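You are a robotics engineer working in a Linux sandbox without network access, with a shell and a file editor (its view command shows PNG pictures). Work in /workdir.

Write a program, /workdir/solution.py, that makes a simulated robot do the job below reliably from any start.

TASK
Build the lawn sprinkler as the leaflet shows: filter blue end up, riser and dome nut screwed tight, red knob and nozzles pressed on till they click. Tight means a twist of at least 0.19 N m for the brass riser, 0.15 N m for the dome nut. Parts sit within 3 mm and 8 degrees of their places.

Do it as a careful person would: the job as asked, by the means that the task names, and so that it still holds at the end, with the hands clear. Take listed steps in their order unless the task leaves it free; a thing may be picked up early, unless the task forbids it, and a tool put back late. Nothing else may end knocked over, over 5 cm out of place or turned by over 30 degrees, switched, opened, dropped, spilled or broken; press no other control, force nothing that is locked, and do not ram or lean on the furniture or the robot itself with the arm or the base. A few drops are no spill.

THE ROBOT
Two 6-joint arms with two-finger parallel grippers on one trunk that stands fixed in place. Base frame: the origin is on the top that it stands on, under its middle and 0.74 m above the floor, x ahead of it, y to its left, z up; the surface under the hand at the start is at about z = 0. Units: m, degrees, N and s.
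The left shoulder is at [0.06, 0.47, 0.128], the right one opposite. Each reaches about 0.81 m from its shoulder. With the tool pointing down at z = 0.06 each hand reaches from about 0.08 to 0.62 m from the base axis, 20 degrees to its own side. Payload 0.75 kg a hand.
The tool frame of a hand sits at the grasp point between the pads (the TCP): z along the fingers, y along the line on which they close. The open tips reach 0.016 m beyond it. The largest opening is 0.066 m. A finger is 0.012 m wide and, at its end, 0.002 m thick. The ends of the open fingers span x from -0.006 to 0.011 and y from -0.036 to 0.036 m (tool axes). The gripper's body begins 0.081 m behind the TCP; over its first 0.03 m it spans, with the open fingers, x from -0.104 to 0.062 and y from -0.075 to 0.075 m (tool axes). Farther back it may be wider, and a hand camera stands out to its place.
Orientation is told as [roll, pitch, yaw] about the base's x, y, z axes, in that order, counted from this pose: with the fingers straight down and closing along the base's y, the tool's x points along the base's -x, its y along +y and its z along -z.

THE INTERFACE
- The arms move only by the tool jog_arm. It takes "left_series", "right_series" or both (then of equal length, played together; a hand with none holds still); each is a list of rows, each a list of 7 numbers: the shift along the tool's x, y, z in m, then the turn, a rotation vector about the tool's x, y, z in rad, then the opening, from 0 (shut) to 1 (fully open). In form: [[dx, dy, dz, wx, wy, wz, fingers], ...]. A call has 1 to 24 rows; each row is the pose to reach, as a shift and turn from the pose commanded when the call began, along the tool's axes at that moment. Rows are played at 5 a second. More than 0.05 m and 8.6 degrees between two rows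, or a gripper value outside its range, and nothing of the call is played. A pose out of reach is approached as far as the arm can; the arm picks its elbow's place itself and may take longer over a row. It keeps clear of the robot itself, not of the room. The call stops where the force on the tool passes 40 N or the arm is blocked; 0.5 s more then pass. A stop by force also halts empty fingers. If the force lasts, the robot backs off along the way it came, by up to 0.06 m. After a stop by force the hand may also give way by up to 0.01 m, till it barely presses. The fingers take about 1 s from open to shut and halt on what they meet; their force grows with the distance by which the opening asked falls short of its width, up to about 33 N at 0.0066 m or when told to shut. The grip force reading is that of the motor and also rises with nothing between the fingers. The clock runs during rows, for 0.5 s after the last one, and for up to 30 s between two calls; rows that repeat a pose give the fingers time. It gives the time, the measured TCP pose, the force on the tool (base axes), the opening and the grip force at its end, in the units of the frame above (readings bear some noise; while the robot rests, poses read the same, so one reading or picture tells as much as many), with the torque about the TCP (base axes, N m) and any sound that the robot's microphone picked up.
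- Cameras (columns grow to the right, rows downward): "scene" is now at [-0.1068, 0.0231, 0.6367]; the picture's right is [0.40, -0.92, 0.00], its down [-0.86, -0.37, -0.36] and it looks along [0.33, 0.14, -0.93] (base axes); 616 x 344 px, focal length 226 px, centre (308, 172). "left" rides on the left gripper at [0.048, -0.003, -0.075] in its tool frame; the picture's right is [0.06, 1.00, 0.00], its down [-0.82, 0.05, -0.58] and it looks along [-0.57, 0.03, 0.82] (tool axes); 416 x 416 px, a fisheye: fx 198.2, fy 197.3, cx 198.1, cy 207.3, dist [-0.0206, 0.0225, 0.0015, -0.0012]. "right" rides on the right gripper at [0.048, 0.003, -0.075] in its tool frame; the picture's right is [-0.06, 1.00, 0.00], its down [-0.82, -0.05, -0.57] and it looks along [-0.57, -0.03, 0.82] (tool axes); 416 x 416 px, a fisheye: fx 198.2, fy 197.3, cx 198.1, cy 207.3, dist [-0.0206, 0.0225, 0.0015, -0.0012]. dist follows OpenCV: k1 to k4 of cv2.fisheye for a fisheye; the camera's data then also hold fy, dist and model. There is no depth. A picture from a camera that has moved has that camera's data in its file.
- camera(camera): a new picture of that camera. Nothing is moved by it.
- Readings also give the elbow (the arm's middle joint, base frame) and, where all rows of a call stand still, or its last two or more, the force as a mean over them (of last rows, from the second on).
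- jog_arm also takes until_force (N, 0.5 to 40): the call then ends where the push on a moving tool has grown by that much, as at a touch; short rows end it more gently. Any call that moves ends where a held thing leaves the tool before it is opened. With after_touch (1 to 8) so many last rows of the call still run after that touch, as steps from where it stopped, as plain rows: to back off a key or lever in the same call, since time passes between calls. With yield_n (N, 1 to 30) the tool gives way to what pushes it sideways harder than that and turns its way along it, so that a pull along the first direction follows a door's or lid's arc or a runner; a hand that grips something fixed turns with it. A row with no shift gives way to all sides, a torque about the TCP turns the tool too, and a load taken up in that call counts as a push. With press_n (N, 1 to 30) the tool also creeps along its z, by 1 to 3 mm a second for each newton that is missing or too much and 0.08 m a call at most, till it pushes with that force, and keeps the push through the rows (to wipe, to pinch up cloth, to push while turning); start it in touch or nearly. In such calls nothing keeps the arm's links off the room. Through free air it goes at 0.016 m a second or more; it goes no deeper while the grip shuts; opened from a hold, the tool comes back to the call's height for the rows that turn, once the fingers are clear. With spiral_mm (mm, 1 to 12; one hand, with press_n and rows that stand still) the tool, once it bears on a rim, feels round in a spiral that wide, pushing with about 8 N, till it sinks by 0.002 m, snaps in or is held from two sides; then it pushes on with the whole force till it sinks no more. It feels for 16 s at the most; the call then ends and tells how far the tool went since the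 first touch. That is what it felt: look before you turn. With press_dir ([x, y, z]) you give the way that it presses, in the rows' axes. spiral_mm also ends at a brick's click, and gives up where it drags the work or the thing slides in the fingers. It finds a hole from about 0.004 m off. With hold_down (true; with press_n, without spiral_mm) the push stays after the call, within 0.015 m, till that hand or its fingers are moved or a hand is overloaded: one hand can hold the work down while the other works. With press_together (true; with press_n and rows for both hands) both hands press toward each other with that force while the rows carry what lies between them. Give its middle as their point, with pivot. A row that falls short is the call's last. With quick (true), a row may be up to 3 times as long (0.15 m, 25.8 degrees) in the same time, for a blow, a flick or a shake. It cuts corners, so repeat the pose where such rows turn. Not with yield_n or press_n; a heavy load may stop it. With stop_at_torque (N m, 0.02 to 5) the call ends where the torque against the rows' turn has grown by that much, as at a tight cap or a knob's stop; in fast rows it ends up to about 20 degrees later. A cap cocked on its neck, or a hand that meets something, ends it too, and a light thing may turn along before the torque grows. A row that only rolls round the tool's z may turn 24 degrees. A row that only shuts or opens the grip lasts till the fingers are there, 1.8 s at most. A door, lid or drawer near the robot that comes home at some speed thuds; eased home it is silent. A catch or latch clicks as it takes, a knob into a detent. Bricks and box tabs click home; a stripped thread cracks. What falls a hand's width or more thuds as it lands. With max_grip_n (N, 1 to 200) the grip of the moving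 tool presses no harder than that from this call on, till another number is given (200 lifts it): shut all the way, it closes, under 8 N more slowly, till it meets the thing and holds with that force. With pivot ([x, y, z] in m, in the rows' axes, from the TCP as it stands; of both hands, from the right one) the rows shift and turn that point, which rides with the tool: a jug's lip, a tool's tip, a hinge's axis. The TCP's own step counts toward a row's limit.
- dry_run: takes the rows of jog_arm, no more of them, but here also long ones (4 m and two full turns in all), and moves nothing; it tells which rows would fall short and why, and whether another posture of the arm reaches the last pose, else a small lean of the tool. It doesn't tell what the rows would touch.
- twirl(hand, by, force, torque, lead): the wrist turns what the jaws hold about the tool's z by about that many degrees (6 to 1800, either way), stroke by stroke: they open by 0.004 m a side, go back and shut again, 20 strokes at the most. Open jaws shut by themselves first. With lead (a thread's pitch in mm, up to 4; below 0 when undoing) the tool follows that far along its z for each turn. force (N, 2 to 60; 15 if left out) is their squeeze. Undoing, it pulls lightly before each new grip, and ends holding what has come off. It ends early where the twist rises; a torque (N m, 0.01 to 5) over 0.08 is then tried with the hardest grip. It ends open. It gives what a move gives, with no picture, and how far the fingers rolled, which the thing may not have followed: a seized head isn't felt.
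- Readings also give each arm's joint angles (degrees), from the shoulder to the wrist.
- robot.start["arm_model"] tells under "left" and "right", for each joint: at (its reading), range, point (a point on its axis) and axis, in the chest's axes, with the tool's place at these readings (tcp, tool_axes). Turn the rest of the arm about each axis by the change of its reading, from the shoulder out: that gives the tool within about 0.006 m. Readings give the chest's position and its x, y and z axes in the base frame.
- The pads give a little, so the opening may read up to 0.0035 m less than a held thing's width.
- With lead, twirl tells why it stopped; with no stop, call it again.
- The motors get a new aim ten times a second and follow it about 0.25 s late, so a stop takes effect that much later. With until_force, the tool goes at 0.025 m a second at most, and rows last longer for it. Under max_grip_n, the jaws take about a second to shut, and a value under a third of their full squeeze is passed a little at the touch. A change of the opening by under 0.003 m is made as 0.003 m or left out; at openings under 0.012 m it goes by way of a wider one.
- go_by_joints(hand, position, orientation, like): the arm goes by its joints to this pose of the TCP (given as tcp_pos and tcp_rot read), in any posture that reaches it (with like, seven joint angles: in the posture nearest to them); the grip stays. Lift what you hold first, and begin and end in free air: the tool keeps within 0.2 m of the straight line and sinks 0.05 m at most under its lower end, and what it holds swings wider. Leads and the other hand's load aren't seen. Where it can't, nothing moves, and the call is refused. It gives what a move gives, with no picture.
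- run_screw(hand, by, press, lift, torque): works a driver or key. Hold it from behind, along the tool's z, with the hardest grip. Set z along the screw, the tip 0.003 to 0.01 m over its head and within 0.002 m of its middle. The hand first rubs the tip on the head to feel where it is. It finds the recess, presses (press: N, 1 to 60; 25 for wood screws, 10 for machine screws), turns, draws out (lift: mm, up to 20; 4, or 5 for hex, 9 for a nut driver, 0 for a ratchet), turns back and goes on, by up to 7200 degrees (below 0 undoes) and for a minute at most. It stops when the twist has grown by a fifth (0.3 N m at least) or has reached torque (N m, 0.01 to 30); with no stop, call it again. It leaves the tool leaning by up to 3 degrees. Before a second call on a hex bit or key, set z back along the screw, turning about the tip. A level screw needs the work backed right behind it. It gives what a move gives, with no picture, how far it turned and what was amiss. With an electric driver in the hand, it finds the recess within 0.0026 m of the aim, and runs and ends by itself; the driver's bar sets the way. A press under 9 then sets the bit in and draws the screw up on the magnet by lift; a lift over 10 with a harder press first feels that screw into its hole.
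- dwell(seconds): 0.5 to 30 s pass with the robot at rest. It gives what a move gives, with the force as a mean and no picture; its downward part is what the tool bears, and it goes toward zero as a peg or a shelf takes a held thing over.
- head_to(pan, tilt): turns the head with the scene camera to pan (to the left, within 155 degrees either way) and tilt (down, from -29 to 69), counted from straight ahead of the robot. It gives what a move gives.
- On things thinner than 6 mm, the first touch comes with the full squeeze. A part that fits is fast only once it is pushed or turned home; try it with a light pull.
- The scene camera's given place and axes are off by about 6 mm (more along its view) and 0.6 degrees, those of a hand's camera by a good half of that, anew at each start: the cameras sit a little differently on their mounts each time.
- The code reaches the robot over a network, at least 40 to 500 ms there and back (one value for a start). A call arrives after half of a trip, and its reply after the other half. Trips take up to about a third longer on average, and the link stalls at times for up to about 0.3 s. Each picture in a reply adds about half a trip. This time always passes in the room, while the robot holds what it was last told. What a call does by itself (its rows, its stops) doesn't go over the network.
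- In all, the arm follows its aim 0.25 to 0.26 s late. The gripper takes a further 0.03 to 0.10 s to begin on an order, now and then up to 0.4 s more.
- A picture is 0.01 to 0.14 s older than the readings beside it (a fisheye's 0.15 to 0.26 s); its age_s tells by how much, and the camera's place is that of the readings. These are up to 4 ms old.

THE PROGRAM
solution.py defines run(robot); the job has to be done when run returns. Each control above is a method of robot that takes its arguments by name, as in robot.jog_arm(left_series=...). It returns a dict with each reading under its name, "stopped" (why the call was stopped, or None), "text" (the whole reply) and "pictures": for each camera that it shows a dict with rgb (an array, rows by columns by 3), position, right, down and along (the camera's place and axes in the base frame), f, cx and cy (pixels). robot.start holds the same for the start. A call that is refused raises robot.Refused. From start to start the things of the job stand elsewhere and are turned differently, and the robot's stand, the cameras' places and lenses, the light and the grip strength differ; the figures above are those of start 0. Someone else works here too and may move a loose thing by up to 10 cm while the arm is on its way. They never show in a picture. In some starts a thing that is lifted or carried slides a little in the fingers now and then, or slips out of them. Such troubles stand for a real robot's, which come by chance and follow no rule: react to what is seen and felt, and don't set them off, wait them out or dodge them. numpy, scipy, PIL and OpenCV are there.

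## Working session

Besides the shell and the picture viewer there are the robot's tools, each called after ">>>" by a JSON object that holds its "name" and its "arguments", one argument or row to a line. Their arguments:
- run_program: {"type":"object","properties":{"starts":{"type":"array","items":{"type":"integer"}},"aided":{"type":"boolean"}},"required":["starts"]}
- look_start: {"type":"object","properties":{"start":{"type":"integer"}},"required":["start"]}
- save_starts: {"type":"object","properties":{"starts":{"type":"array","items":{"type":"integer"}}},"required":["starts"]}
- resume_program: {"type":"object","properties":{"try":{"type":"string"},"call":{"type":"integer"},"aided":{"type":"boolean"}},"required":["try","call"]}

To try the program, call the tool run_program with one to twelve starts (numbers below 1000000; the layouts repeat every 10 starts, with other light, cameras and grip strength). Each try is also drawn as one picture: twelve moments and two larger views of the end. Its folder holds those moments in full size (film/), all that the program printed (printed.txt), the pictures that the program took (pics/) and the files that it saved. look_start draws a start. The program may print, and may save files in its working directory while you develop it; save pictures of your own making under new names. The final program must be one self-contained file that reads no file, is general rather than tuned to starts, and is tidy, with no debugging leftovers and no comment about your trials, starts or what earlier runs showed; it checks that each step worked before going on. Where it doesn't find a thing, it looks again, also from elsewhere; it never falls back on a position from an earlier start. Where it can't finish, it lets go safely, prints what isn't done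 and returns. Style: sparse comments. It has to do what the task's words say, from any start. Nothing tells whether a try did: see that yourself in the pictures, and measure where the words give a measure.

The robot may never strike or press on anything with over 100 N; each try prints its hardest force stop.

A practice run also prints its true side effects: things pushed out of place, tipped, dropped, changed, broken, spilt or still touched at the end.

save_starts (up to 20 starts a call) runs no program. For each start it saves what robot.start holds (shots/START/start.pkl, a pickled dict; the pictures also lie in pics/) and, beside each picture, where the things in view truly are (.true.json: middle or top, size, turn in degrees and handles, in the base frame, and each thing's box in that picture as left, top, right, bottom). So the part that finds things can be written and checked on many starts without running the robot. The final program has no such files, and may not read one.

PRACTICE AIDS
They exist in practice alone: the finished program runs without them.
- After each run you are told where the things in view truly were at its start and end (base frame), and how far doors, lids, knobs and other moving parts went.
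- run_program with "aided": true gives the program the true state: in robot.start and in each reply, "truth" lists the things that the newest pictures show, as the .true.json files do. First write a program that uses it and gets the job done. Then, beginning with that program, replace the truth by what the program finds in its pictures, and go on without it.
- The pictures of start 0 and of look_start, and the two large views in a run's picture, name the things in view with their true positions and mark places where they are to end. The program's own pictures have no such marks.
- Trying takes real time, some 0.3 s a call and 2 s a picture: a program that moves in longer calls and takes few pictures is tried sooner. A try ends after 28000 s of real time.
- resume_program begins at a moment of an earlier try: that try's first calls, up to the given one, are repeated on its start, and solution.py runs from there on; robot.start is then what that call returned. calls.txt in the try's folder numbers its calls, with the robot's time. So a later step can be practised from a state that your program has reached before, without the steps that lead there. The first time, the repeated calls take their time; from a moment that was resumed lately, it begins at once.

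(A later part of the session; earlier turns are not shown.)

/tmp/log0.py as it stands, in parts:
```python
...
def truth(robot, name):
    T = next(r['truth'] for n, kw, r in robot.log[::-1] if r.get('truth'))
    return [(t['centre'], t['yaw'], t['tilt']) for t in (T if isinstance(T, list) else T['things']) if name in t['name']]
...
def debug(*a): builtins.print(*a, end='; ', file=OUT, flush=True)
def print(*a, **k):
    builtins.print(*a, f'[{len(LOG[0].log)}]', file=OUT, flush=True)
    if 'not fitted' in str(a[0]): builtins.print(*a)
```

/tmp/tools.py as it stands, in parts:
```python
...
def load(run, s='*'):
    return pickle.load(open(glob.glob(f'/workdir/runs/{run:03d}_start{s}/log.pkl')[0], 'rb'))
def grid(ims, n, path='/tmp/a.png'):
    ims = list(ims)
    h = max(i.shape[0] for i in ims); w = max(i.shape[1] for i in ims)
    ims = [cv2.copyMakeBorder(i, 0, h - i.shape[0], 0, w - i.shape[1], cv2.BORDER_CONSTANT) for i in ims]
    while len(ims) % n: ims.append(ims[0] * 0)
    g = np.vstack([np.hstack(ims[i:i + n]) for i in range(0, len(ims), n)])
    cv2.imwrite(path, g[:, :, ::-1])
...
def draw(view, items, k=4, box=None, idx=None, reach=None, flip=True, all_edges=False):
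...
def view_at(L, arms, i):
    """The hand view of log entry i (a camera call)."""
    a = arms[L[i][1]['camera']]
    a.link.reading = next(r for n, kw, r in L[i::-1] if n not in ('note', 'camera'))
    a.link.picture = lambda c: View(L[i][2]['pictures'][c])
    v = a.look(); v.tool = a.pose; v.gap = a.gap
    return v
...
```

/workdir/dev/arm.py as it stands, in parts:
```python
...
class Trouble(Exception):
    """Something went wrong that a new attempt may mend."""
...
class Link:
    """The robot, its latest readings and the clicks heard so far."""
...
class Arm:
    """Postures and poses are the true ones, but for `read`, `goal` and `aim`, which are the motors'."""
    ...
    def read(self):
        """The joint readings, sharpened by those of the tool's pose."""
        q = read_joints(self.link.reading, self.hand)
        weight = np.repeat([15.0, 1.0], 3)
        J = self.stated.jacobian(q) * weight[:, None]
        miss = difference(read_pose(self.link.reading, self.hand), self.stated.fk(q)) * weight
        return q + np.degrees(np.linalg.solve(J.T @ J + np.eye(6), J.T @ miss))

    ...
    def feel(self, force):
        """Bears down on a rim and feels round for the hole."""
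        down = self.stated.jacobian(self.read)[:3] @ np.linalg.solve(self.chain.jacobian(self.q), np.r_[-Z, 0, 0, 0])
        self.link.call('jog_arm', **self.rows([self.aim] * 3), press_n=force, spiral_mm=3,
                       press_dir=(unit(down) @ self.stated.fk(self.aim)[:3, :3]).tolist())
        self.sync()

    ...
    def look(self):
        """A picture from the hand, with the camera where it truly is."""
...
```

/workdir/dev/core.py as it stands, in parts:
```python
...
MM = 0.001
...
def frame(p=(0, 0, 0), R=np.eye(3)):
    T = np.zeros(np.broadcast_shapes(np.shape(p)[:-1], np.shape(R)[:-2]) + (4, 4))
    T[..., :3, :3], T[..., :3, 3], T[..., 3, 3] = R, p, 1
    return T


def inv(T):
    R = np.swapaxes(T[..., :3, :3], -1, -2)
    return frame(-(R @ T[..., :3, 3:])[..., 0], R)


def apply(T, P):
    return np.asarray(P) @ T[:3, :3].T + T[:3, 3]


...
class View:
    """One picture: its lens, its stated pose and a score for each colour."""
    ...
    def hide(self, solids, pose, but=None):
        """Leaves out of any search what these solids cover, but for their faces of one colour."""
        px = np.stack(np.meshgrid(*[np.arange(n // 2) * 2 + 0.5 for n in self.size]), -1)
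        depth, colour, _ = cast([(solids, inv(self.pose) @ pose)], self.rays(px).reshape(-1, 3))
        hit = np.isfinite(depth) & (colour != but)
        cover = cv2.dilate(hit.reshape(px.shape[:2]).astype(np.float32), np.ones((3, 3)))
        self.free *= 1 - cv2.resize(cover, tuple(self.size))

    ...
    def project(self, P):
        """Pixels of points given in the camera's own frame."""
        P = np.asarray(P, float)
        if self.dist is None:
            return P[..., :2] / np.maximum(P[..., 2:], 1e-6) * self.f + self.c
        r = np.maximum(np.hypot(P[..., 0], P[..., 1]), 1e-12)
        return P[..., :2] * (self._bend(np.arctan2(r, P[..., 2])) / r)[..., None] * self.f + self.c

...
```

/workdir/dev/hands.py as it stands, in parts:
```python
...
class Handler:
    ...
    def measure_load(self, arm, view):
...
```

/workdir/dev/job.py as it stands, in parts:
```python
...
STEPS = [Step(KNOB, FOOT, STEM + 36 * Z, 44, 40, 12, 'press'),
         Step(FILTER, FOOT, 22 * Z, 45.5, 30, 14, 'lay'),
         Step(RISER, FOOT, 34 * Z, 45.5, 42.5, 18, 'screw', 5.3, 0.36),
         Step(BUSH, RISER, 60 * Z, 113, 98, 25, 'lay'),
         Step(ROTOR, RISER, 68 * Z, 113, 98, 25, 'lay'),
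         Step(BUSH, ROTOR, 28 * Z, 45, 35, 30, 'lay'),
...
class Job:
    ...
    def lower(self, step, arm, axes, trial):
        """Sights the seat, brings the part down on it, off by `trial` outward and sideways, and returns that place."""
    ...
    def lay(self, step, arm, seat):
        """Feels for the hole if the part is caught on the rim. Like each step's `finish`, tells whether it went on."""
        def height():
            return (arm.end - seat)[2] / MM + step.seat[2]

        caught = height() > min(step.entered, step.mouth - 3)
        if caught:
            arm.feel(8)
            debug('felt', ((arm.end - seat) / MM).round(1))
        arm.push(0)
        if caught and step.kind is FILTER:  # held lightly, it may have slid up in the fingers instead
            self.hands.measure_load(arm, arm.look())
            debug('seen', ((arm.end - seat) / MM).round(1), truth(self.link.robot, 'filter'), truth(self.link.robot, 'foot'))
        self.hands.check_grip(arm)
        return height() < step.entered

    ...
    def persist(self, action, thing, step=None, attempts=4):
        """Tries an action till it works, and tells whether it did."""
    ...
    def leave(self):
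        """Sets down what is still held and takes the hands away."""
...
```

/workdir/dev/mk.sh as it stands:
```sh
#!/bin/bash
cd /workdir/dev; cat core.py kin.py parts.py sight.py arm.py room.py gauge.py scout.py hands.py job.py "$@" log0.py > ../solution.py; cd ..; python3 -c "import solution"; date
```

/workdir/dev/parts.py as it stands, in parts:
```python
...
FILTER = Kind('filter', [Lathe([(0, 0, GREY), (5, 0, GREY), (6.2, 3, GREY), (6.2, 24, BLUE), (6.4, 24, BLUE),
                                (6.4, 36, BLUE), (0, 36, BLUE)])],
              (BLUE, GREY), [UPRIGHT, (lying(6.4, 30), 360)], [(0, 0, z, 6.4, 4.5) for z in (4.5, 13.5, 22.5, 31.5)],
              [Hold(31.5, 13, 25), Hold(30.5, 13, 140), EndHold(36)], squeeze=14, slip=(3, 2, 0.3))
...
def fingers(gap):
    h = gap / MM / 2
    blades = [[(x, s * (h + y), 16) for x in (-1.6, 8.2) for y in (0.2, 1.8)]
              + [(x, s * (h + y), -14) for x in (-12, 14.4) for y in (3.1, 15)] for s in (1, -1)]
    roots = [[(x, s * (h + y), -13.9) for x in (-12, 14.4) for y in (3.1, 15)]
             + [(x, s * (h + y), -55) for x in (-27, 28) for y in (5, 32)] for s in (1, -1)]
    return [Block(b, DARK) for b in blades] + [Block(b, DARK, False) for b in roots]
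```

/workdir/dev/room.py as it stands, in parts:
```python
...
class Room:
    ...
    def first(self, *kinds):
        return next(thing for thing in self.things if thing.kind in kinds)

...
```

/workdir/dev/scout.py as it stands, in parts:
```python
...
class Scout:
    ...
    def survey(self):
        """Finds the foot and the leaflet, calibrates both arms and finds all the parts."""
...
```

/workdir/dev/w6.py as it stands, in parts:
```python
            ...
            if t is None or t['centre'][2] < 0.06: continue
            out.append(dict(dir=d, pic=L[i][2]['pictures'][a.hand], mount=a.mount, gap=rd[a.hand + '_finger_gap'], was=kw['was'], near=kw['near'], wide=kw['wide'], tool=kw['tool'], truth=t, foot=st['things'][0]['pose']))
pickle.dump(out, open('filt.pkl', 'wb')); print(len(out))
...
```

```bash
cd /workdir/dev; python3 - <<'EOF'
def sub(f, a, b):
    s = open(f).read(); assert s.count(a) == 1, (f, a, s.count(a)); open(f, 'w').write(s.replace(a, b))
sub('job.py', '''        if caught and step.kind is FILTER:  # held lightly, it may have slid up in the fingers instead
            self.hands.measure_load(arm, arm.look())
            debug('seen', ((arm.end - seat) / MM).round(1), truth(self.link.robot, 'filter'), truth(self.link.robot, 'foot'))
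''', '''        if caught and step.kind is FILTER:  # held lightly, it may have slid and swivelled in the fingers instead
            self.hands.measure_load(arm, arm.look())
            debug('seen', ((arm.end - seat) / MM).round(1), truth(self.link.robot, 'filter'))
            if height() > step.entered:
                raise Trouble('the filter has not gone in and needs a new grip')
''')
EOF
cat > t_filter.py <<'EOF'


def main(robot):
    link = Link(robot)
    room = Room([Arm(link, hand) for hand in ('left', 'right')])
    scout = Scout(link, room)
    scout.survey()
    job = Job(link, room, scout)
    step = STEPS[1]
    job.persist(job.place_foot, job.foot)
    thing = room.first(FILTER)
    offsets = [(5, 4, 0), (-5, 2, 0)]
    job.lower = lambda s, a, x, t, lower=job.lower: lower(s, a, x, t + (np.array(offsets.pop()) * MM if offsets else 0))
    job.persist(partial(job.fit_part, step, thing), thing, step, 12)
    print('fitted', thing.fitted)
    job.leave()
EOF
./mk.sh t_filter.py
```

```text
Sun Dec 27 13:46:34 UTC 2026
```

>>> {"name": "run_program", "arguments": {
  "starts": [202,66,45],
  "aided": true
}}

```text
start 202: the program ran to its end; ended at 710 s after 341 calls; force stops 0; side effects: none; picture: runs/067_start202/film.png
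truly, at the start (base frame, m): sprinkler foot middle [0.296, 0.021, 0.023], turned 43.0 degrees; water filter middle [0.681, -0.211, 0.018], turned -162.0 degrees; nylon bush middle [0.628, -0.181, 0.018], turned 96.0 degrees; sprinkler rotor middle [0.11, 0.235, 0.016], turned -124.0 degrees; brass riser middle [0.376, -0.125, 0.013], turned -168.0 degrees; spray nozzle middle [0.486, 0.055, 0.008], turned -156.0 degrees; spray nozzle middle [0.387, 0.159, 0.008], turned -126.0 degrees; spray nozzle middle [0.138, 0.115, 0.008], turned 35.0 degrees; dome nut middle [0.52, -0.396, 0.012], turned -43.0 degrees; flow knob middle [0.461, -0.276, 0.008], turned 24.0 degrees; parts board middle [0.622, -0.13, 0.01], turned 96.0 degrees; leaflet middle [0.176, -0.263, 0.133], turned 144.0 degrees
truly, at the end (base frame, m): sprinkler foot middle [0.296, 0.022, 0.023], turned 43.0 degrees; water filter middle [0.28, 0.007, 0.04], turned 25.0 degrees; nylon bush middle [0.628, -0.181, 0.018], turned 96.0 degrees; nylon bush middle [0.623, -0.132, 0.018], turned 96.0 degrees; sprinkler rotor middle [0.11, 0.235, 0.016], turned -124.0 degrees; brass riser middle [0.376, -0.125, 0.013], turned -168.0 degrees; spray nozzle middle [0.387, 0.159, 0.008], turned -126.0 degrees; spray nozzle middle [0.138, 0.115, 0.008], turned 35.0 degrees; dome nut middle [0.52, -0.396, 0.012], turned -43.0 degrees; flow knob middle [0.461, -0.276, 0.008], turned 24.0 degrees

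start 66: the program ran to its end; ended at 666 s after 318 calls; force stops 0; side effects: none; picture: runs/067_start66/film.png
truly, at the start (base frame, m): sprinkler foot middle [0.191, 0.141, 0.023], turned -138.0 degrees; water filter middle [0.287, 0.236, 0.018], turned 124.0 degrees; nylon bush middle [0.398, 0.469, 0.018], turned -112.0 degrees; nylon bush middle [0.38, 0.423, 0.018], turned -112.0 degrees; sprinkler rotor middle [0.028, -0.174, 0.016], turned 146.0 degrees; brass riser middle [0.141, 0.334, 0.013], turned -4.0 degrees; spray nozzle middle [0.037, 0.165, 0.008], turned -126.0 degrees; spray nozzle middle [-0.019, 0.211, 0.008], turned 99.0 degrees; spray nozzle middle [0.093, -0.022, 0.008], turned -139.0 degrees; dome nut middle [0.191, 0.42, 0.012], turned -55.0 degrees; flow knob middle [0.442, 0.353, 0.008], turned 166.0 degrees; parts board middle [0.379, 0.421, 0.01], turned -112.0 degrees; leaflet middle [0.525, 0.07, 0.133], turned -151.0 degrees
truly, at the end (base frame, m): sprinkler foot middle [0.191, 0.141, 0.023], turned -138.0 degrees; water filter middle [0.206, 0.156, 0.04], turned 172.0 degrees; nylon bush middle [0.398, 0.469, 0.018], turned -112.0 degrees; nylon bush middle [0.38, 0.423, 0.018], turned -112.0 degrees; sprinkler rotor middle [0.028, -0.174, 0.016], turned 146.0 degrees; brass riser middle [0.141, 0.334, 0.013], turned -4.0 degrees; spray nozzle middle [0.037, 0.165, 0.008], turned -126.0 degrees; spray nozzle middle [-0.019, 0.211, 0.008], turned 99.0 degrees; spray nozzle middle [0.093, -0.022, 0.008], turned -139.0 degrees; dome nut middle [0.191, 0.42, 0.012], turned -55.0 degrees; flow knob middle [0.442, 0.353, 0.008], turned 166.0 degrees

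start 45: the program ran to its end; ended at 599 s after 314 calls; force stops 0; side effects: none; picture: runs/067_start45/film.png
truly, at the start (base frame, m): sprinkler foot middle [0.318, 0.022, 0.023], turned -44.0 degrees; water filter middle [0.299, -0.126, 0.018], turned -99.0 degrees; nylon bush middle [0.531, -0.18, 0.018], turned 127.0 degrees; nylon bush middle [0.501, -0.139, 0.018], turned 127.0 degrees; sprinkler rotor middle [0.133, 0.171, 0.016], turned -128.0 degrees; brass riser middle [0.518, -0.263, 0.013], turned -54.0 degrees; spray nozzle middle [0.16, 0.34, 0.008], turned 23.0 degrees; spray nozzle middle [0.075, 0.01, 0.008], turned -69.0 degrees; spray nozzle middle [0.099, 0.345, 0.008], turned 23.0 degrees; dome nut middle [0.598, -0.139, 0.012], turned 161.0 degrees; flow knob middle [0.397, -0.219, 0.008], turned -31.0 degrees; leaflet middle [0.183, -0.297, 0.133], turned 150.0 degrees
truly, at the end (base frame, m): sprinkler foot middle [0.318, 0.022, 0.023], turned -44.0 degrees; water filter middle [0.302, 0.037, 0.04], turned 147.0 degrees; nylon bush middle [0.531, -0.18, 0.018], turned 127.0 degrees; nylon bush middle [0.501, -0.139, 0.018], turned 127.0 degrees; sprinkler rotor middle [0.133, 0.171, 0.016], turned -128.0 degrees; brass riser middle [0.518, -0.263, 0.013], turned -54.0 degrees; spray nozzle middle [0.16, 0.34, 0.008], turned 23.0 degrees; spray nozzle middle [0.075, 0.01, 0.008], turned -69.0 degrees; spray nozzle middle [0.099, 0.345, 0.008], turned 23.0 degrees; dome nut middle [0.598, -0.139, 0.012], turned 161.0 degrees; flow knob middle [0.397, -0.219, 0.008], turned -31.0 degrees
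```

```bash
cd /workdir; cp dev/final_v7.txt solution.py; for s in 202 66 45; do echo "== $s"; cat runs/067_start$s/debug.txt | sed -E 's/gate \[[^]]*\]; //g' | cut -c1-1500; echo; done
```

```text
== 202
left [-0.    0.43 -0.58 -2.23  2.98 -5.88] [279.43  10.43] 43.9; right [-0.01 -0.07  0.21  1.74 -0.59 -0.16] [277.83  10.04] 43.9; take filter r 45 2.4; set [ 45. -35.] up; take filter r -5 0.4; left [ 0.7  1.4 24.3]; felt [ 7.3  0.8 14.8]; seen [ 6.5  0.9 23.7] [([0.28, 0.006, 0.064], -44.0, 11)]; the filter has not gone in and needs a new grip [322]
set [ 45. -35.] up; take filter r -5 0.4; left [ 0.1  0.7 21.7]; felt [ 0.2  1.9 16.1]; seen [ 1.7  0.7 20.3] [([0.282, 0.013, 0.064], -161.0, 6)]; the filter has not gone in and needs a new grip [466]
set [ 45. -35.] up; take filter r -5 0.4; left [ 0.2  0.8 18.6]; felt [-0.4  0.9 -5.2]; seen [ 0.1 -0.3 -4. ] [([0.28, 0.007, 0.04], 25.0, 1)]; (280, 7, 40, 25, 0) (296, 22, 23, 43, 0); rise -1.0 0.73; fitted True [593]

== 66
left [ 0.01  0.4   0.06 -3.02 -1.76  1.43] [216.39 159.47] -136.9; right [ 0.   -0.19 -0.28  0.78 -0.65  5.29] [209.36 156.46] -138.3; take filter l -5 0.4; left [-0.5 -0.5 22.1]; felt [ 2.1  2.  17. ]; seen [ 2.   3.5 19.7] [([0.212, 0.159, 0.064], 110.0, 3)]; the filter has not gone in and needs a new grip [309]
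set [35. 21.] up; take filter l -5 0.4; left [-0.3 -0.5 22.7]; felt [-1.5  1.5 17.7]; seen [-1.5  3.  21.3] [([0.204, 0.151, 0.064], 134.0, 1)]; the filter has not gone in and needs a new grip [417]
set [31. 28.] up; take filter l 0 0.4; left [ 0.3 -0.6 -0.2]; (206, 156, 40, 172, 0) (191, 141, 23, -138, 0); rise -1.7 0.93; fitted True [558]

== 45
left [ 0.   -0.13  0.32  0.42 -0.26 -2.59] [301.23  35.94] -44.4; right [ 0.    0.19 -0.5  -1.37 -0.78 -1.03] [311.52  34.69] -44.6; take filter r -17 0.6; left [ 0.3  1.9 21. ]; felt [ 1.5 -1.  12.4]; seen [ 1.8 -0.4 13.6] [([0.302, 0.042, 0.064], 176.0, 9)]; the filter has not gone in and needs a new grip [280]
set [ 35. -21.] up; take filter r -17 0.5; left [ 0.   1.4 20.4]; felt [ 0.9  2.2 14.9]; seen [ 0.4  0.9 16.4] [([0.31, 0.038, 0.065], -176.0, 1)]; the filter has not gone in and needs a new grip [397]
set [ 31. -18.] up; take filter r -17 0.7; left [-0.7 -0.6 -0.6]; (302, 37, 40, 147, 0) (318, 22, 23, -44, 0); rise -0.7 0.78; fitted True [540]
```

```bash
cd /workdir/dev; export PYTHONPATH=$PYTHONPATH:.; cat > w10.py <<'EOF'
from tools import *
out = []
for d in sorted(glob.glob('/workdir/runs/06[67]_start*')):
    L = pickle.load(open(d + '/log.pkl', 'rb'))
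    for j, (n, kw, r) in enumerate(L):
        if n == 'note' and kw.get('tag') == 'inhand' and kw['kind'] == 'filter':
            i = max(k for k in range(j) if L[k][0] == 'camera'); hand = L[i][1]['camera']
            if not any('spiral_mm' in L[k][1] for k in range(i - 4, i)): continue
            rd = next(r for n, kw_, r in L[i::-1] if n not in ('note', 'camera'))
            T = L[i][2].get('truth'); T = [] if not T else T if isinstance(T, list) else T['things']
            t = next((t for t in T if 'filter' in t['name']), None)
            foot = next(s[1]['pose'] for s in L[j::-1] if s[0] == 'note' and s[1].get('tag') == 'mark' and s[1]['kind'] == 'filter')
            start = L[0][2]
            out.append(dict(dir=d[-12:], pic=L[i][2]['pictures'][hand], gap=rd[hand + '_finger_gap'], was=kw['was'], wide=kw['wide'], tool=kw['tool'], truth=t, mouth=foot, q=kw['quality'][0], hand=hand))
pickle.dump(out, open('filt2.pkl', 'wb')); print(len(out))
ims = []
for o in out:
    R = np.array([[-0.06, 1, 0], [-0.82, -0.05, -0.57], [-0.57, -0.03, 0.82]]).T if o['hand'] == 'right' else np.array([[0.06, 1, 0], [-0.82, 0.05, -0.58], [-0.57, 0.03, 0.82]]).T
    mount = frame([0.048, 0.003 if o['hand'] == 'right' else -0.003, -0.075], Rot.from_matrix(R).as_matrix())
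    v = View(o['pic']); v.pose = mount; v.clutter = [(fingers(o['gap']), inv(mount))]; v.hide(fingers(o['gap']), np.eye(4))
    c = v.project(apply(inv(v.pose), apply(o['was'], 0.0315 * Z))[None])[0].astype(int)
    im = np.ascontiguousarray(draw(v, [(FILTER.solids, inv(v.pose) @ o['wide'])] + v.clutter, 3, (c[0] - 28, c[1] - 55, c[0] + 28, c[1] + 45), [0]))
    err = (o['tool'] @ o['wide'])[2, 3] * 1000 - (o['truth']['centre'][2] * 1000 - 18)
    cv2.putText(im, f"{o['dir'][-3:]} {err:.0f} q{o['q']:.2f}", (2, 14), 0, 0.5, (255, 255, 0), 1); ims.append(im)
    print(f"{o['dir'][-3:]}:{err:.0f},{o['q']:.2f}", end=' ')
grid(ims[-16:], 8)
EOF
python3 w10.py; grep -n "def arms_of" -A14 tools.py
```

```text
39
134:-2,0.74 134:-3,0.67 134:-3,0.66 134:-2,0.65 134:-1,0.75 202:-5,0.66 202:-3,0.73 202:-4,0.53 202:-7,0.51 t49:-3,0.81 t49:-2,0.61 t49:-3,0.89 t49:-2,0.91 t49:-0,0.66 t66:1,0.46 t66:-1,0.50 t66:-2,0.74 t66:-5,0.63 t66:-1,0.57 t66:-1,0.61 t66:-1,0.63 t66:-1,0.65 t66:-2,0.57 t66:-1,0.59 t66:0,0.81 t66:1,0.82 t66:1,0.77 t66:0,0.63 t66:-1,0.60 t66:-0,0.67 t66:-2,0.54 t66:1,0.87 202:-0,0.59 202:-4,0.75 202:-4,0.90 t45:-11,0.67 t45:-9,0.81 t66:-4,0.59 t66:-2,0.81 86:def arms_of(L, st=None):
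87-    st = st or state(L); link = FakeLink(L); out = {}
88-    for hand, d in zip(('left', 'right'), st['arms']):
89-        a = Arm.__new__(Arm); side = 1 if hand == 'left' else -1
90-        a.link, a.hand, a.stated = link, hand, CH[hand]; a.chain = Chain(d['shoulder'], -side); a.offset, a.mount, a.load, a.opening = d['offset'], d['mount'], None, 1.0
91-        out[hand] = a
92-    return out
93-def view_at(L, arms, i):
94-    """The hand view of log entry i (a camera call)."""
95-    a = arms[L[i][1]['camera']]
96-    a.link.reading = next(r for n, kw, r in L[i::-1] if n not in ('note', 'camera'))
97-    a.link.picture = lambda c: View(L[i][2]['pictures'][c])
98-    v = a.look(); v.tool = a.pose; v.gap = a.gap
99-    return v
100-def crop(view, point, half, k, items=None, reach=None):
```

View /tmp/a.png

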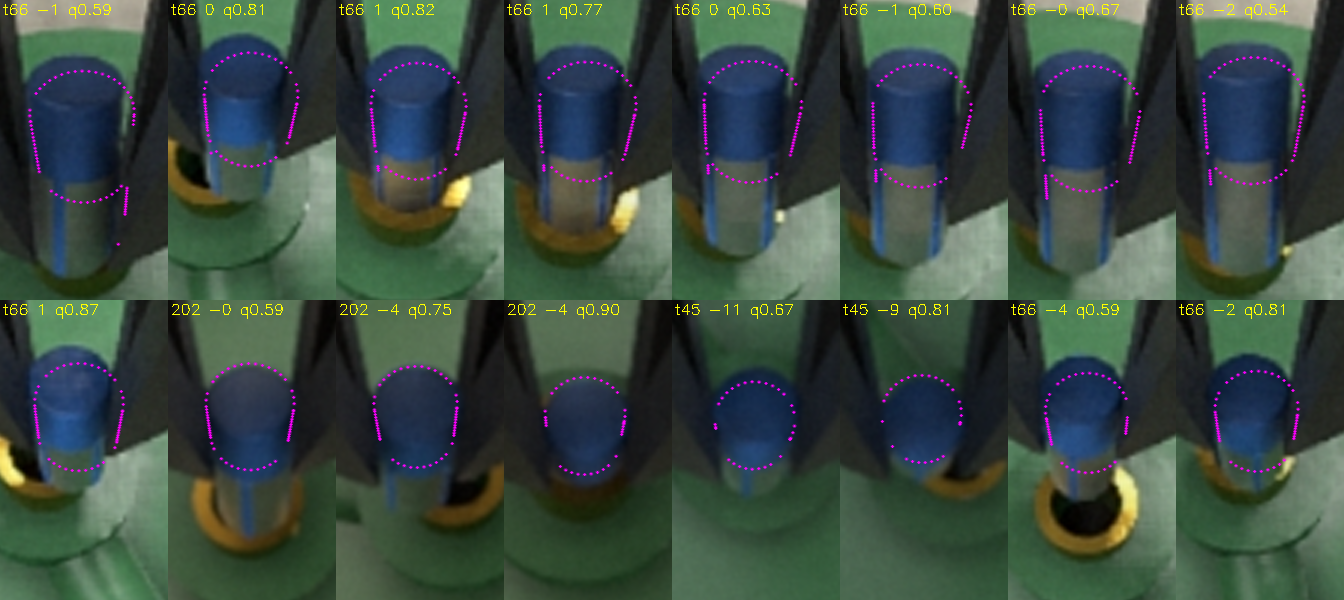

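```bash
cd /workdir/dev; sed -i "s/Step(FILTER, FOOT, 22 \* Z, 45.5, 30, 14, 'lay')/Step(FILTER, FOOT, 22 * Z, 45.5, 28, 14, 'lay')/" job.py; ./final.sh; python3 lint.py; awk 'length>120' ../solution.py; grep -nE "debug|note\(|truth|snapshot|show\(" ../solution.py; cp ../solution.py final_v8.txt; mkdir -p bak16; cp head.py core.py kin.py parts.py sight.py arm.py room.py gauge.py scout.py hands.py job.py main.py bak16/; diff final_v7.txt final_v8.txt
```

```text
  2407  14501 117898 solution.py
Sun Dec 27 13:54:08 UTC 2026
once: []
contour {'o'}
slip_on {'seat', 'step'}
attrs set()
614c614
<               [Hold(31.5, 13, 25), Hold(30.5, 13, 140), EndHold(36)], squeeze=14, slip=(3, 2, 2))
---
>               [Hold(31.5, 13, 25), Hold(30.5, 13, 140), EndHold(36)], squeeze=14, slip=(3, 2, 0.3))
1639c1639
<     best = near = placed(tool @ arm.grasp, (1, 0.4, 0.8, 0.7, 1.5, 3), reaches=(4, 3, 2, 2))
---
>     best = near = placed(tool @ arm.grasp, (1, 0.4, 0.8, 0.7, min(tilt, 1.5), 3), reaches=(4, 3, 2, 2))
1981c1981
<          Step(FILTER, FOOT, 22 * Z, 45.5, 38, 14, 'lay'),
---
>          Step(FILTER, FOOT, 22 * Z, 45.5, 28, 14, 'lay'),
2116c2116,2117
<         if height() > min(step.entered, step.mouth - 3):
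---
>         caught = height() > min(step.entered, step.mouth - 3)
>         if caught:
2118a2120,2123
>         if caught and step.kind is FILTER:  # held lightly, it may have slid and swivelled in the fingers instead
>             self.hands.measure_load(arm, arm.look())
>             if height() > step.entered:
>                 raise Trouble('the filter has not gone in and needs a new grip')
```

>>> {"name": "run_program", "arguments": {
  "starts": [204,206,207,208,209,210,211,212,213,214,215,216]
}}

```text
start 204: the program ran to its end; ended at 1751 s after 801 calls; force stops 0; side effects: none; picture: runs/068_start204/film.png
truly, at the start (base frame, m): sprinkler foot middle [0.418, 0.098, 0.023], turned 34.0 degrees; water filter middle [0.279, 0.137, 0.007], turned -26.0 degrees; nylon bush middle [0.22, -0.199, 0.018], turned 35.0 degrees; nylon bush middle [0.261, -0.17, 0.018], turned 35.0 degrees; sprinkler rotor middle [0.501, 0.338, 0.016], turned 36.0 degrees; brass riser middle [0.278, -0.008, 0.013], turned -57.0 degrees; spray nozzle middle [0.43, -0.111, 0.008], turned 7.0 degrees; spray nozzle middle [0.658, 0.294, 0.008], turned -145.0 degrees; dome nut middle [0.176, -0.021, 0.012], turned 37.0 degrees; flow knob middle [0.191, 0.107, 0.008], turned -102.0 degrees; parts board middle [0.263, -0.169, 0.01], turned 35.0 degrees
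truly, at the end (base frame, m): sprinkler foot middle [0.418, 0.098, 0.023], turned 34.0 degrees; nylon bush middle [0.401, 0.086, 0.134], turned 59.0 degrees; sprinkler rotor middle [0.418, 0.086, 0.118], turned -91.0 degrees; brass riser middle [0.401, 0.087, 0.091], turned 120.0 degrees; spray nozzle middle [0.43, -0.111, 0.008], turned 7.0 degrees; dome nut middle [-0.049, 0.114, 0.014], turned 12.0 degrees; flow knob middle [0.452, 0.122, 0.044], turned -41.0 degrees
the red knob is in place
the filter is in place
the riser is in place
the bush is in place
the rotor is in place
the bush is in place
the left arm was held up: stopped in row 9 (left hand): the held thing left the tool; the commanded pose is now the measured one
no grip on the dome nut was found
no grip on the dome nut was found
no grip on the dome nut was found
no grip on the dome nut was found
no grip on the dome nut was found
no grip on the dome nut was found
no grip on the dome nut was found
no grip on the dome nut was found
no grip on the dome nut was found
no grip on the dome nut was found
no grip on the dome nut was found
the dome nut could not be fitted
not fitted: dome nut, nozzle, nozzle, nozzle

start 206: the program ran to its end; ended at 1966 s after 1143 calls; force stops 0; side effects: none; picture: runs/068_start206/film.png
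truly, at the start (base frame, m): sprinkler foot middle [0.191, 0.141, 0.023], turned -138.0 degrees; water filter middle [0.287, 0.236, 0.018], turned 124.0 degrees; nylon bush middle [0.398, 0.469, 0.018], turned -112.0 degrees; nylon bush middle [0.38, 0.423, 0.018], turned -112.0 degrees; sprinkler rotor middle [0.028, -0.174, 0.016], turned 146.0 degrees; brass riser middle [0.141, 0.334, 0.013], turned -4.0 degrees; spray nozzle middle [0.037, 0.165, 0.008], turned -126.0 degrees; spray nozzle middle [-0.019, 0.211, 0.008], turned 99.0 degrees; spray nozzle middle [0.093, -0.022, 0.008], turned -139.0 degrees; dome nut middle [0.191, 0.42, 0.012], turned -55.0 degrees; flow knob middle [0.442, 0.353, 0.008], turned 166.0 degrees; parts board middle [0.379, 0.421, 0.01], turned -112.0 degrees; leaflet middle [0.525, 0.07, 0.133], turned -151.0 degrees
truly, at the end (base frame, m): sprinkler foot middle [0.191, 0.141, 0.023], turned -138.0 degrees; nylon bush middle [0.207, 0.156, 0.134], turned -107.0 degrees; sprinkler rotor middle [0.191, 0.164, 0.118], turned 63.0 degrees; brass riser middle [0.206, 0.156, 0.091], turned -120.0 degrees; spray nozzle middle [0.264, 0.192, 0.137], turned 57.0 degrees; spray nozzle middle [0.146, 0.187, 0.137], turned 157.0 degrees; spray nozzle middle [0.209, 0.088, 0.137], turned -12.0 degrees; dome nut middle [0.206, 0.156, 0.151], turned 0.0 degrees; flow knob middle [0.16, 0.114, 0.044], turned 165.0 degrees
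the red knob is in place
the filter is in place
the riser is in place
the bush is in place
the right arm was held up: stopped in row 6 (right hand): the held thing left the tool; the commanded pose is now the measured one
the rotor is in place
the bush is in place
the dome nut is in place
the nozzle is not where it was
the nozzle is in place
the nozzle is in place
the fingers met something beside the nozzle
the nozzle is in place
the sprinkler is built

start 207: the program ran to its end; ended at 2457 s after 1636 calls; force stops 0; side effects: none; picture: runs/068_start207/film.png
truly, at the start (base frame, m): sprinkler foot middle [0.302, -0.095, 0.023], turned 24.0 degrees; water filter middle [0.163, -0.352, 0.018], turned 169.0 degrees; nylon bush middle [0.219, -0.385, 0.018], turned 84.0 degrees; nylon bush middle [0.225, -0.335, 0.018], turned 84.0 degrees; sprinkler rotor middle [0.068, 0.188, 0.016], turned 74.0 degrees; brass riser middle [0.076, -0.098, 0.013], turned 77.0 degrees; spray nozzle middle [0.219, 0.138, 0.008], turned -140.0 degrees; spray nozzle middle [0.127, 0.073, 0.008], turned 66.0 degrees; spray nozzle middle [0.203, 0.298, 0.008], turned 24.0 degrees; dome nut middle [0.252, -0.472, 0.012], turned 35.0 degrees; flow knob middle [0.299, -0.384, 0.008], turned 164.0 degrees; parts board middle [0.225, -0.333, 0.01], turned 84.0 degrees
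truly, at the end (base frame, m): sprinkler foot middle [0.298, -0.097, 0.023], turned 26.0 degrees; sprinkler rotor middle [0.271, -0.121, 0.118], turned 153.0 degrees; brass riser middle [0.28, -0.106, 0.091], turned 126.0 degrees; spray nozzle middle [0.248, -0.167, 0.137], turned 36.0 degrees; spray nozzle middle [0.347, -0.103, 0.137], turned -67.0 degrees; spray nozzle middle [0.242, -0.049, 0.137], turned 45.0 degrees; dome nut middle [0.28, -0.106, 0.151], turned 31.0 degrees; flow knob middle [0.335, -0.078, 0.044], turned 166.0 degrees
the red knob is in place
the filter is in place
the riser is in place
the bush is in place
the rotor is in place
the bush is in place
the dome nut is not in the fingers
the dome nut is in place
the nozzle is in place
the nozzle is in place
the nozzle does not go on
the nozzle is in place
the sprinkler is built

start 208: the program ran to its end; ended at 2086 s after 1364 calls; force stops 0; side effects: none; picture: runs/068_start208/film.png
truly, at the start (base frame, m): sprinkler foot middle [0.291, 0.113, 0.023], turned -103.0 degrees; water filter middle [0.038, -0.141, 0.018], turned -26.0 degrees; nylon bush middle [0.108, -0.168, 0.018], turned 92.0 degrees; nylon bush middle [0.107, -0.118, 0.018], turned 92.0 degrees; sprinkler rotor middle [0.009, 0.271, 0.016], turned 147.0 degrees; brass riser middle [0.287, -0.371, 0.013], turned -149.0 degrees; spray nozzle middle [0.215, 0.282, 0.008], turned 121.0 degrees; spray nozzle middle [0.06, 0.124, 0.008], turned -175.0 degrees; spray nozzle middle [0.321, 0.274, 0.008], turned 87.0 degrees; dome nut middle [0.193, -0.333, 0.012], turned 75.0 degrees; flow knob middle [-0.008, -0.297, 0.008], turned 178.0 degrees
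truly, at the end (base frame, m): sprinkler foot middle [0.29, 0.114, 0.023], turned -102.0 degrees; nylon bush middle [0.295, 0.135, 0.134], turned 98.0 degrees; sprinkler rotor middle [0.292, 0.118, 0.118], turned 169.0 degrees; brass riser middle [0.295, 0.134, 0.091], turned -178.0 degrees; spray nozzle middle [0.243, 0.179, 0.137], turned 94.0 degrees; spray nozzle middle [0.282, 0.068, 0.137], turned -21.0 degrees; spray nozzle middle [0.359, 0.157, 0.137], turned -20.0 degrees; dome nut middle [0.295, 0.134, 0.151], turned 84.0 degrees; flow knob middle [0.281, 0.074, 0.044], turned 128.0 degrees
the red knob is in place
the filter is in place
the riser is in place
the bush is in place
the rotor is in place
the right arm was held up: stopped in row 6 (right hand): the held thing left the tool; the commanded pose is now the measured one
the bush is in place
the dome nut is in place
the nozzle is in place
the nozzle is in place
the nozzle is in place
the sprinkler is built

start 209: the program ran to its end; ended at 2234 s after 1263 calls; force stops 0; side effects: none; picture: runs/068_start209/film.png
truly, at the start (base frame, m): sprinkler foot middle [0.392, 0.111, 0.023], turned 42.0 degrees; water filter middle [0.517, -0.015, 0.018], turned -118.0 degrees; nylon bush middle [0.146, -0.129, 0.018], turned 73.0 degrees; nylon bush middle [0.161, -0.081, 0.018], turned 73.0 degrees; sprinkler rotor middle [0.479, 0.415, 0.016], turned -113.0 degrees; brass riser middle [0.149, -0.26, 0.013], turned 157.0 degrees; spray nozzle middle [0.609, 0.204, 0.008], turned 141.0 degrees; spray nozzle middle [0.315, 0.211, 0.008], turned 143.0 degrees; spray nozzle middle [0.663, 0.076, 0.008], turned 43.0 degrees; dome nut middle [0.47, 0.007, 0.012], turned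 -120.0 degrees; flow knob middle [0.203, 0.071, 0.008], turned 150.0 degrees; leaflet middle [0.142, 0.254, 0.133], turned 38.0 degrees; parts board middle [0.161, -0.079, 0.01], turned 73.0 degrees
truly, at the end (base frame, m): sprinkler foot middle [0.39, 0.11, 0.023], turned 41.0 degrees; nylon bush middle [0.375, 0.096, 0.134], turned 51.0 degrees; sprinkler rotor middle [0.36, 0.104, 0.118], turned 62.0 degrees; brass riser middle [0.375, 0.097, 0.091], turned -122.0 degrees; spray nozzle middle [0.432, 0.132, 0.137], turned -106.0 degrees; spray nozzle middle [0.378, 0.028, 0.137], turned 170.0 degrees; spray nozzle middle [0.315, 0.128, 0.137], turned -75.0 degrees; dome nut middle [0.375, 0.097, 0.151], turned 127.0 degrees; flow knob middle [0.421, 0.137, 0.044], turned -178.0 degrees
no grip on the nozzle was found
the red knob is in place
the filter is in place
the riser is in place
the bush is in place
the rotor is in place
the bush is in place
the dome nut is in place
the nozzle is in place
the nozzle is in place
the nozzle is in place
the sprinkler is built

start 210: the program ran to its end; ended at 1731 s after 1053 calls; force stops 0; side effects: none; picture: runs/068_start210/film.png
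truly, at the start (base frame, m): sprinkler foot middle [0.157, 0.073, 0.023], turned -90.0 degrees; water filter middle [0.09, -0.241, 0.018], turned -89.0 degrees; nylon bush middle [0.354, -0.164, 0.018], turned 108.0 degrees; nylon bush middle [0.339, -0.117, 0.018], turned 108.0 degrees; sprinkler rotor middle [0.313, 0.336, 0.016], turned -76.0 degrees; brass riser middle [0.03, -0.11, 0.013], turned -17.0 degrees; spray nozzle middle [0.278, 0.195, 0.008], turned -6.0 degrees; spray nozzle middle [0.196, 0.524, 0.008], turned 153.0 degrees; spray nozzle middle [0.201, 0.211, 0.008], turned 16.0 degrees; dome nut middle [0.346, 0.085, 0.012], turned -105.0 degrees; flow knob middle [0.216, -0.259, 0.008], turned -132.0 degrees; parts board middle [0.338, -0.115, 0.01], turned 108.0 degrees
truly, at the end (base frame, m): sprinkler foot middle [0.205, 0.075, 0.023], turned -88.0 degrees; nylon bush middle [0.204, 0.097, 0.134], turned 94.0 degrees; sprinkler rotor middle [0.206, 0.114, 0.118], turned -6.0 degrees; brass riser middle [0.205, 0.096, 0.091], turned -180.0 degrees; spray nozzle middle [0.211, 0.165, 0.137], turned -7.0 degrees; spray nozzle middle [0.143, 0.069, 0.137], turned 117.0 degrees; spray nozzle middle [0.26, 0.057, 0.137], turned -4.0 degrees; dome nut middle [0.205, 0.096, 0.151], turned 107.0 degrees; flow knob middle [0.207, 0.034, 0.044], turned -173.0 degrees
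the red knob is in place
the filter is in place
the riser is in place
the bush is in place
the rotor is in place
the bush is in place
the dome nut is in place
the nozzle is in place
the nozzle is in place
the nozzle is in place
the sprinkler is built

start 211: the simulator could not run this start; take another

start 212: the program ran to its end; ended at 2242 s after 1124 calls; force stops 0; side effects: none; picture: runs/068_start212/film.png
truly, at the start (base frame, m): sprinkler foot middle [0.296, 0.021, 0.023], turned 43.0 degrees; water filter middle [0.681, -0.211, 0.018], turned -162.0 degrees; nylon bush middle [0.628, -0.181, 0.018], turned 96.0 degrees; nylon bush middle [0.623, -0.132, 0.018], turned 96.0 degrees; sprinkler rotor middle [0.11, 0.235, 0.016], turned -124.0 degrees; brass riser middle [0.376, -0.125, 0.013], turned -168.0 degrees; spray nozzle middle [0.486, 0.055, 0.008], turned -156.0 degrees; spray nozzle middle [0.387, 0.159, 0.008], turned -126.0 degrees; spray nozzle middle [0.138, 0.115, 0.008], turned 35.0 degrees; dome nut middle [0.52, -0.396, 0.012], turned -43.0 degrees; flow knob middle [0.461, -0.276, 0.008], turned 24.0 degrees; parts board middle [0.622, -0.13, 0.01], turned 96.0 degrees; leaflet middle [0.176, -0.263, 0.133], turned 144.0 degrees
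truly, at the end (base frame, m): sprinkler foot middle [0.295, 0.018, 0.023], turned 41.0 degrees; sprinkler rotor middle [0.295, 0.0, 0.118], turned -105.0 degrees; brass riser middle [0.279, 0.004, 0.091], turned 57.0 degrees; spray nozzle middle [0.23, -0.044, 0.137], turned 30.0 degrees; spray nozzle middle [0.261, 0.07, 0.137], turned 10.0 degrees; spray nozzle middle [0.344, -0.014, 0.137], turned -86.0 degrees; dome nut middle [0.279, 0.004, 0.151], turned -165.0 degrees; flow knob middle [0.326, 0.045, 0.044], turned 21.0 degrees
the red knob is in place
the filter is in place
the riser is in place
the bush is in place
the rotor is in place
the bush is in place
the dome nut is in place
the nozzle is in place
the left arm cannot reach
the nozzle is in place
the nozzle is in place
the sprinkler is built

start 213: the program ran to its end; ended at 2423 s after 1484 calls; force stops 0; side effects: none; picture: runs/068_start213/film.png
truly, at the start (base frame, m): sprinkler foot middle [0.492, 0.08, 0.023], turned 46.0 degrees; water filter middle [0.457, -0.297, 0.018], turned -145.0 degrees; nylon bush middle [0.564, -0.182, 0.018], turned 109.0 degrees; nylon bush middle [0.548, -0.135, 0.018], turned 109.0 degrees; sprinkler rotor middle [0.097, 0.114, 0.016], turned 140.0 degrees; brass riser middle [0.374, -0.136, 0.013], turned -65.0 degrees; spray nozzle middle [0.291, 0.295, 0.008], turned -30.0 degrees; spray nozzle middle [0.075, 0.234, 0.008], turned -43.0 degrees; spray nozzle middle [0.313, 0.107, 0.008], turned -23.0 degrees; dome nut middle [0.526, -0.283, 0.012], turned 86.0 degrees; flow knob middle [0.406, -0.236, 0.008], turned 100.0 degrees; leaflet middle [0.255, -0.366, 0.133], turned 130.0 degrees; parts board middle [0.547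, -0.133, 0.01], turned 109.0 degrees
truly, at the end (base frame, m): sprinkler foot middle [0.465, 0.11, 0.023], turned 43.0 degrees; nylon bush middle [0.449, 0.095, 0.134], turned 100.0 degrees; sprinkler rotor middle [0.455, 0.079, 0.118], turned -159.0 degrees; brass riser middle [0.449, 0.096, 0.091], turned 58.0 degrees; spray nozzle middle [0.382, 0.106, 0.137], turned 118.0 degrees; spray nozzle middle [0.491, 0.148, 0.137], turned 163.0 degrees; spray nozzle middle [0.473, 0.032, 0.137], turned -171.0 degrees; dome nut middle [0.449, 0.096, 0.151], turned 151.0 degrees; flow knob middle [0.495, 0.138, 0.044], turned 80.0 degrees; leaflet middle [0.255, -0.366, 0.133], turned 130.0 degrees
the red knob is in place
the filter is in place
the right arm was held up: stopped in row 8 (right hand): the held thing left the tool; the commanded pose is now the measured one
the right arm was held up: stopped in row 11 (right hand): the held thing left the tool; the commanded pose is now the measured one
the left arm was held up: stopped in row 5 (left hand): the held thing left the tool; the commanded pose is now the measured one
the left arm was held up: out of reach
the riser is in place
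the bush is in place
the rotor is in place
the bush is in place
the dome nut is in place
the nozzle is in place
the nozzle is in place
the nozzle is in place
the sprinkler is built

start 214: the program ran to its end; ended at 1854 s after 1079 calls; force stops 0; side effects: none; picture: runs/068_start214/film.png
truly, at the start (base frame, m): sprinkler foot middle [0.418, 0.098, 0.023], turned 34.0 degrees; water filter middle [0.279, 0.137, 0.007], turned -26.0 degrees; nylon bush middle [0.22, -0.199, 0.018], turned 35.0 degrees; nylon bush middle [0.261, -0.17, 0.018], turned 35.0 degrees; sprinkler rotor middle [0.501, 0.338, 0.016], turned 36.0 degrees; brass riser middle [0.278, -0.008, 0.013], turned -57.0 degrees; spray nozzle middle [0.43, -0.111, 0.008], turned 7.0 degrees; spray nozzle middle [0.658, 0.294, 0.008], turned -145.0 degrees; spray nozzle middle [0.663, 0.211, 0.008], turned 27.0 degrees; dome nut middle [0.176, -0.021, 0.012], turned 37.0 degrees; flow knob middle [0.191, 0.107, 0.008], turned -102.0 degrees; parts board middle [0.263, -0.169, 0.01], turned 35.0 degrees
truly, at the end (base frame, m): sprinkler foot middle [0.416, 0.1, 0.023], turned 35.0 degrees; nylon bush middle [0.399, 0.087, 0.134], turned 80.0 degrees; sprinkler rotor middle [0.417, 0.088, 0.118], turned -88.0 degrees; brass riser middle [0.399, 0.088, 0.091], turned 120.0 degrees; spray nozzle middle [0.368, 0.027, 0.137], turned 107.0 degrees; spray nozzle middle [0.467, 0.09, 0.137], turned 39.0 degrees; spray nozzle middle [0.363, 0.145, 0.137], turned 122.0 degrees; dome nut middle [0.399, 0.088, 0.151], turned 113.0 degrees; flow knob middle [0.45, 0.123, 0.044], turned -43.0 degrees
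the red knob is in place
the filter is in place
the riser is in place
the bush is in place
the rotor is in place
the bush is in place
the dome nut is in place
the nozzle is in place
the nozzle is in place
the nozzle is in place
the sprinkler is built

start 215: the program ran to its end; ended at 2296 s after 1221 calls; force stops 0; side effects: none; picture: runs/068_start215/film.png
truly, at the start (base frame, m): sprinkler foot middle [0.318, 0.022, 0.023], turned -44.0 degrees; water filter middle [0.299, -0.126, 0.018], turned -99.0 degrees; nylon bush middle [0.531, -0.18, 0.018], turned 127.0 degrees; nylon bush middle [0.501, -0.139, 0.018], turned 127.0 degrees; sprinkler rotor middle [0.133, 0.171, 0.016], turned -128.0 degrees; brass riser middle [0.519, -0.263, 0.013], turned -54.0 degrees; spray nozzle middle [0.16, 0.341, 0.008], turned 23.0 degrees; spray nozzle middle [0.075, 0.01, 0.008], turned -69.0 degrees; spray nozzle middle [0.099, 0.345, 0.008], turned 23.0 degrees; dome nut middle [0.598, -0.139, 0.012], turned 161.0 degrees; flow knob middle [0.397, -0.219, 0.008], turned -31.0 degrees; leaflet middle [0.183, -0.297, 0.133], turned 150.0 degrees
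truly, at the end (base frame, m): sprinkler foot middle [0.317, 0.022, 0.023], turned -44.0 degrees; nylon bush middle [0.302, 0.037, 0.134], turned 169.0 degrees; sprinkler rotor middle [0.317, 0.03, 0.118], turned -117.0 degrees; brass riser middle [0.302, 0.037, 0.091], turned 179.0 degrees; spray nozzle middle [0.245, 0.001, 0.137], turned -84.0 degrees; spray nozzle middle [0.298, 0.105, 0.137], turned -86.0 degrees; spray nozzle middle [0.362, 0.007, 0.137], turned 129.0 degrees; dome nut middle [0.302, 0.037, 0.151], turned -145.0 degrees; flow knob middle [0.346, -0.006, 0.044], turned 73.0 degrees
the red knob is in place
the filter is in place
the right arm was held up: stopped in row 21 (right hand): the held thing left the tool; the commanded pose is now the measured one
the riser is in place
the bush is in place
the rotor is in place
the bush is in place
the left arm was held up: stopped in row 5 (left hand): the held thing left the tool; the commanded pose is now the measured one
the dome nut is in place
the nozzle is in place
the nozzle is in place
the nozzle is in place
the sprinkler is built

start 216: the program ran to its end; ended at 1760 s after 1121 calls; force stops 0; side effects: none; picture: runs/068_start216/film.png
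truly, at the start (base frame, m): sprinkler foot middle [0.191, 0.141, 0.023], turned -138.0 degrees; water filter middle [0.287, 0.236, 0.018], turned 124.0 degrees; nylon bush middle [0.398, 0.469, 0.018], turned -112.0 degrees; nylon bush middle [0.38, 0.423, 0.018], turned -112.0 degrees; sprinkler rotor middle [0.028, -0.174, 0.016], turned 146.0 degrees; brass riser middle [0.141, 0.334, 0.013], turned -4.0 degrees; spray nozzle middle [0.037, 0.165, 0.008], turned -126.0 degrees; spray nozzle middle [-0.019, 0.211, 0.008], turned 99.0 degrees; spray nozzle middle [0.093, -0.022, 0.008], turned -139.0 degrees; dome nut middle [0.191, 0.42, 0.012], turned -55.0 degrees; flow knob middle [0.442, 0.353, 0.008], turned 166.0 degrees; parts board middle [0.379, 0.421, 0.01], turned -112.0 degrees; leaflet middle [0.525, 0.07, 0.133], turned -151.0 degrees
truly, at the end (base frame, m): sprinkler foot middle [0.193, 0.143, 0.023], turned -136.0 degrees; nylon bush middle [0.209, 0.157, 0.134], turned -57.0 degrees; sprinkler rotor middle [0.192, 0.155, 0.118], turned 96.0 degrees; brass riser middle [0.209, 0.157, 0.091], turned -119.0 degrees; spray nozzle middle [0.237, 0.219, 0.137], turned -97.0 degrees; spray nozzle middle [0.249, 0.102, 0.137], turned 82.0 degrees; spray nozzle middle [0.142, 0.15, 0.137], turned 73.0 degrees; dome nut middle [0.209, 0.157, 0.151], turned -51.0 degrees; flow knob middle [0.164, 0.114, 0.044], turned -122.0 degrees
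the red knob is in place
the filter is in place
the left arm was held up: stopped in row 8 (left hand): the held thing left the tool; the commanded pose is now the measured one
the riser is in place
the bush is in place
the rotor is in place
the bush is in place
the dome nut is in place
the nozzle is in place
the left arm was held up: stopped in row 6 (left hand): the held thing left the tool; the commanded pose is now the measured one
the nozzle is in place
the nozzle is in place
the sprinkler is built
```

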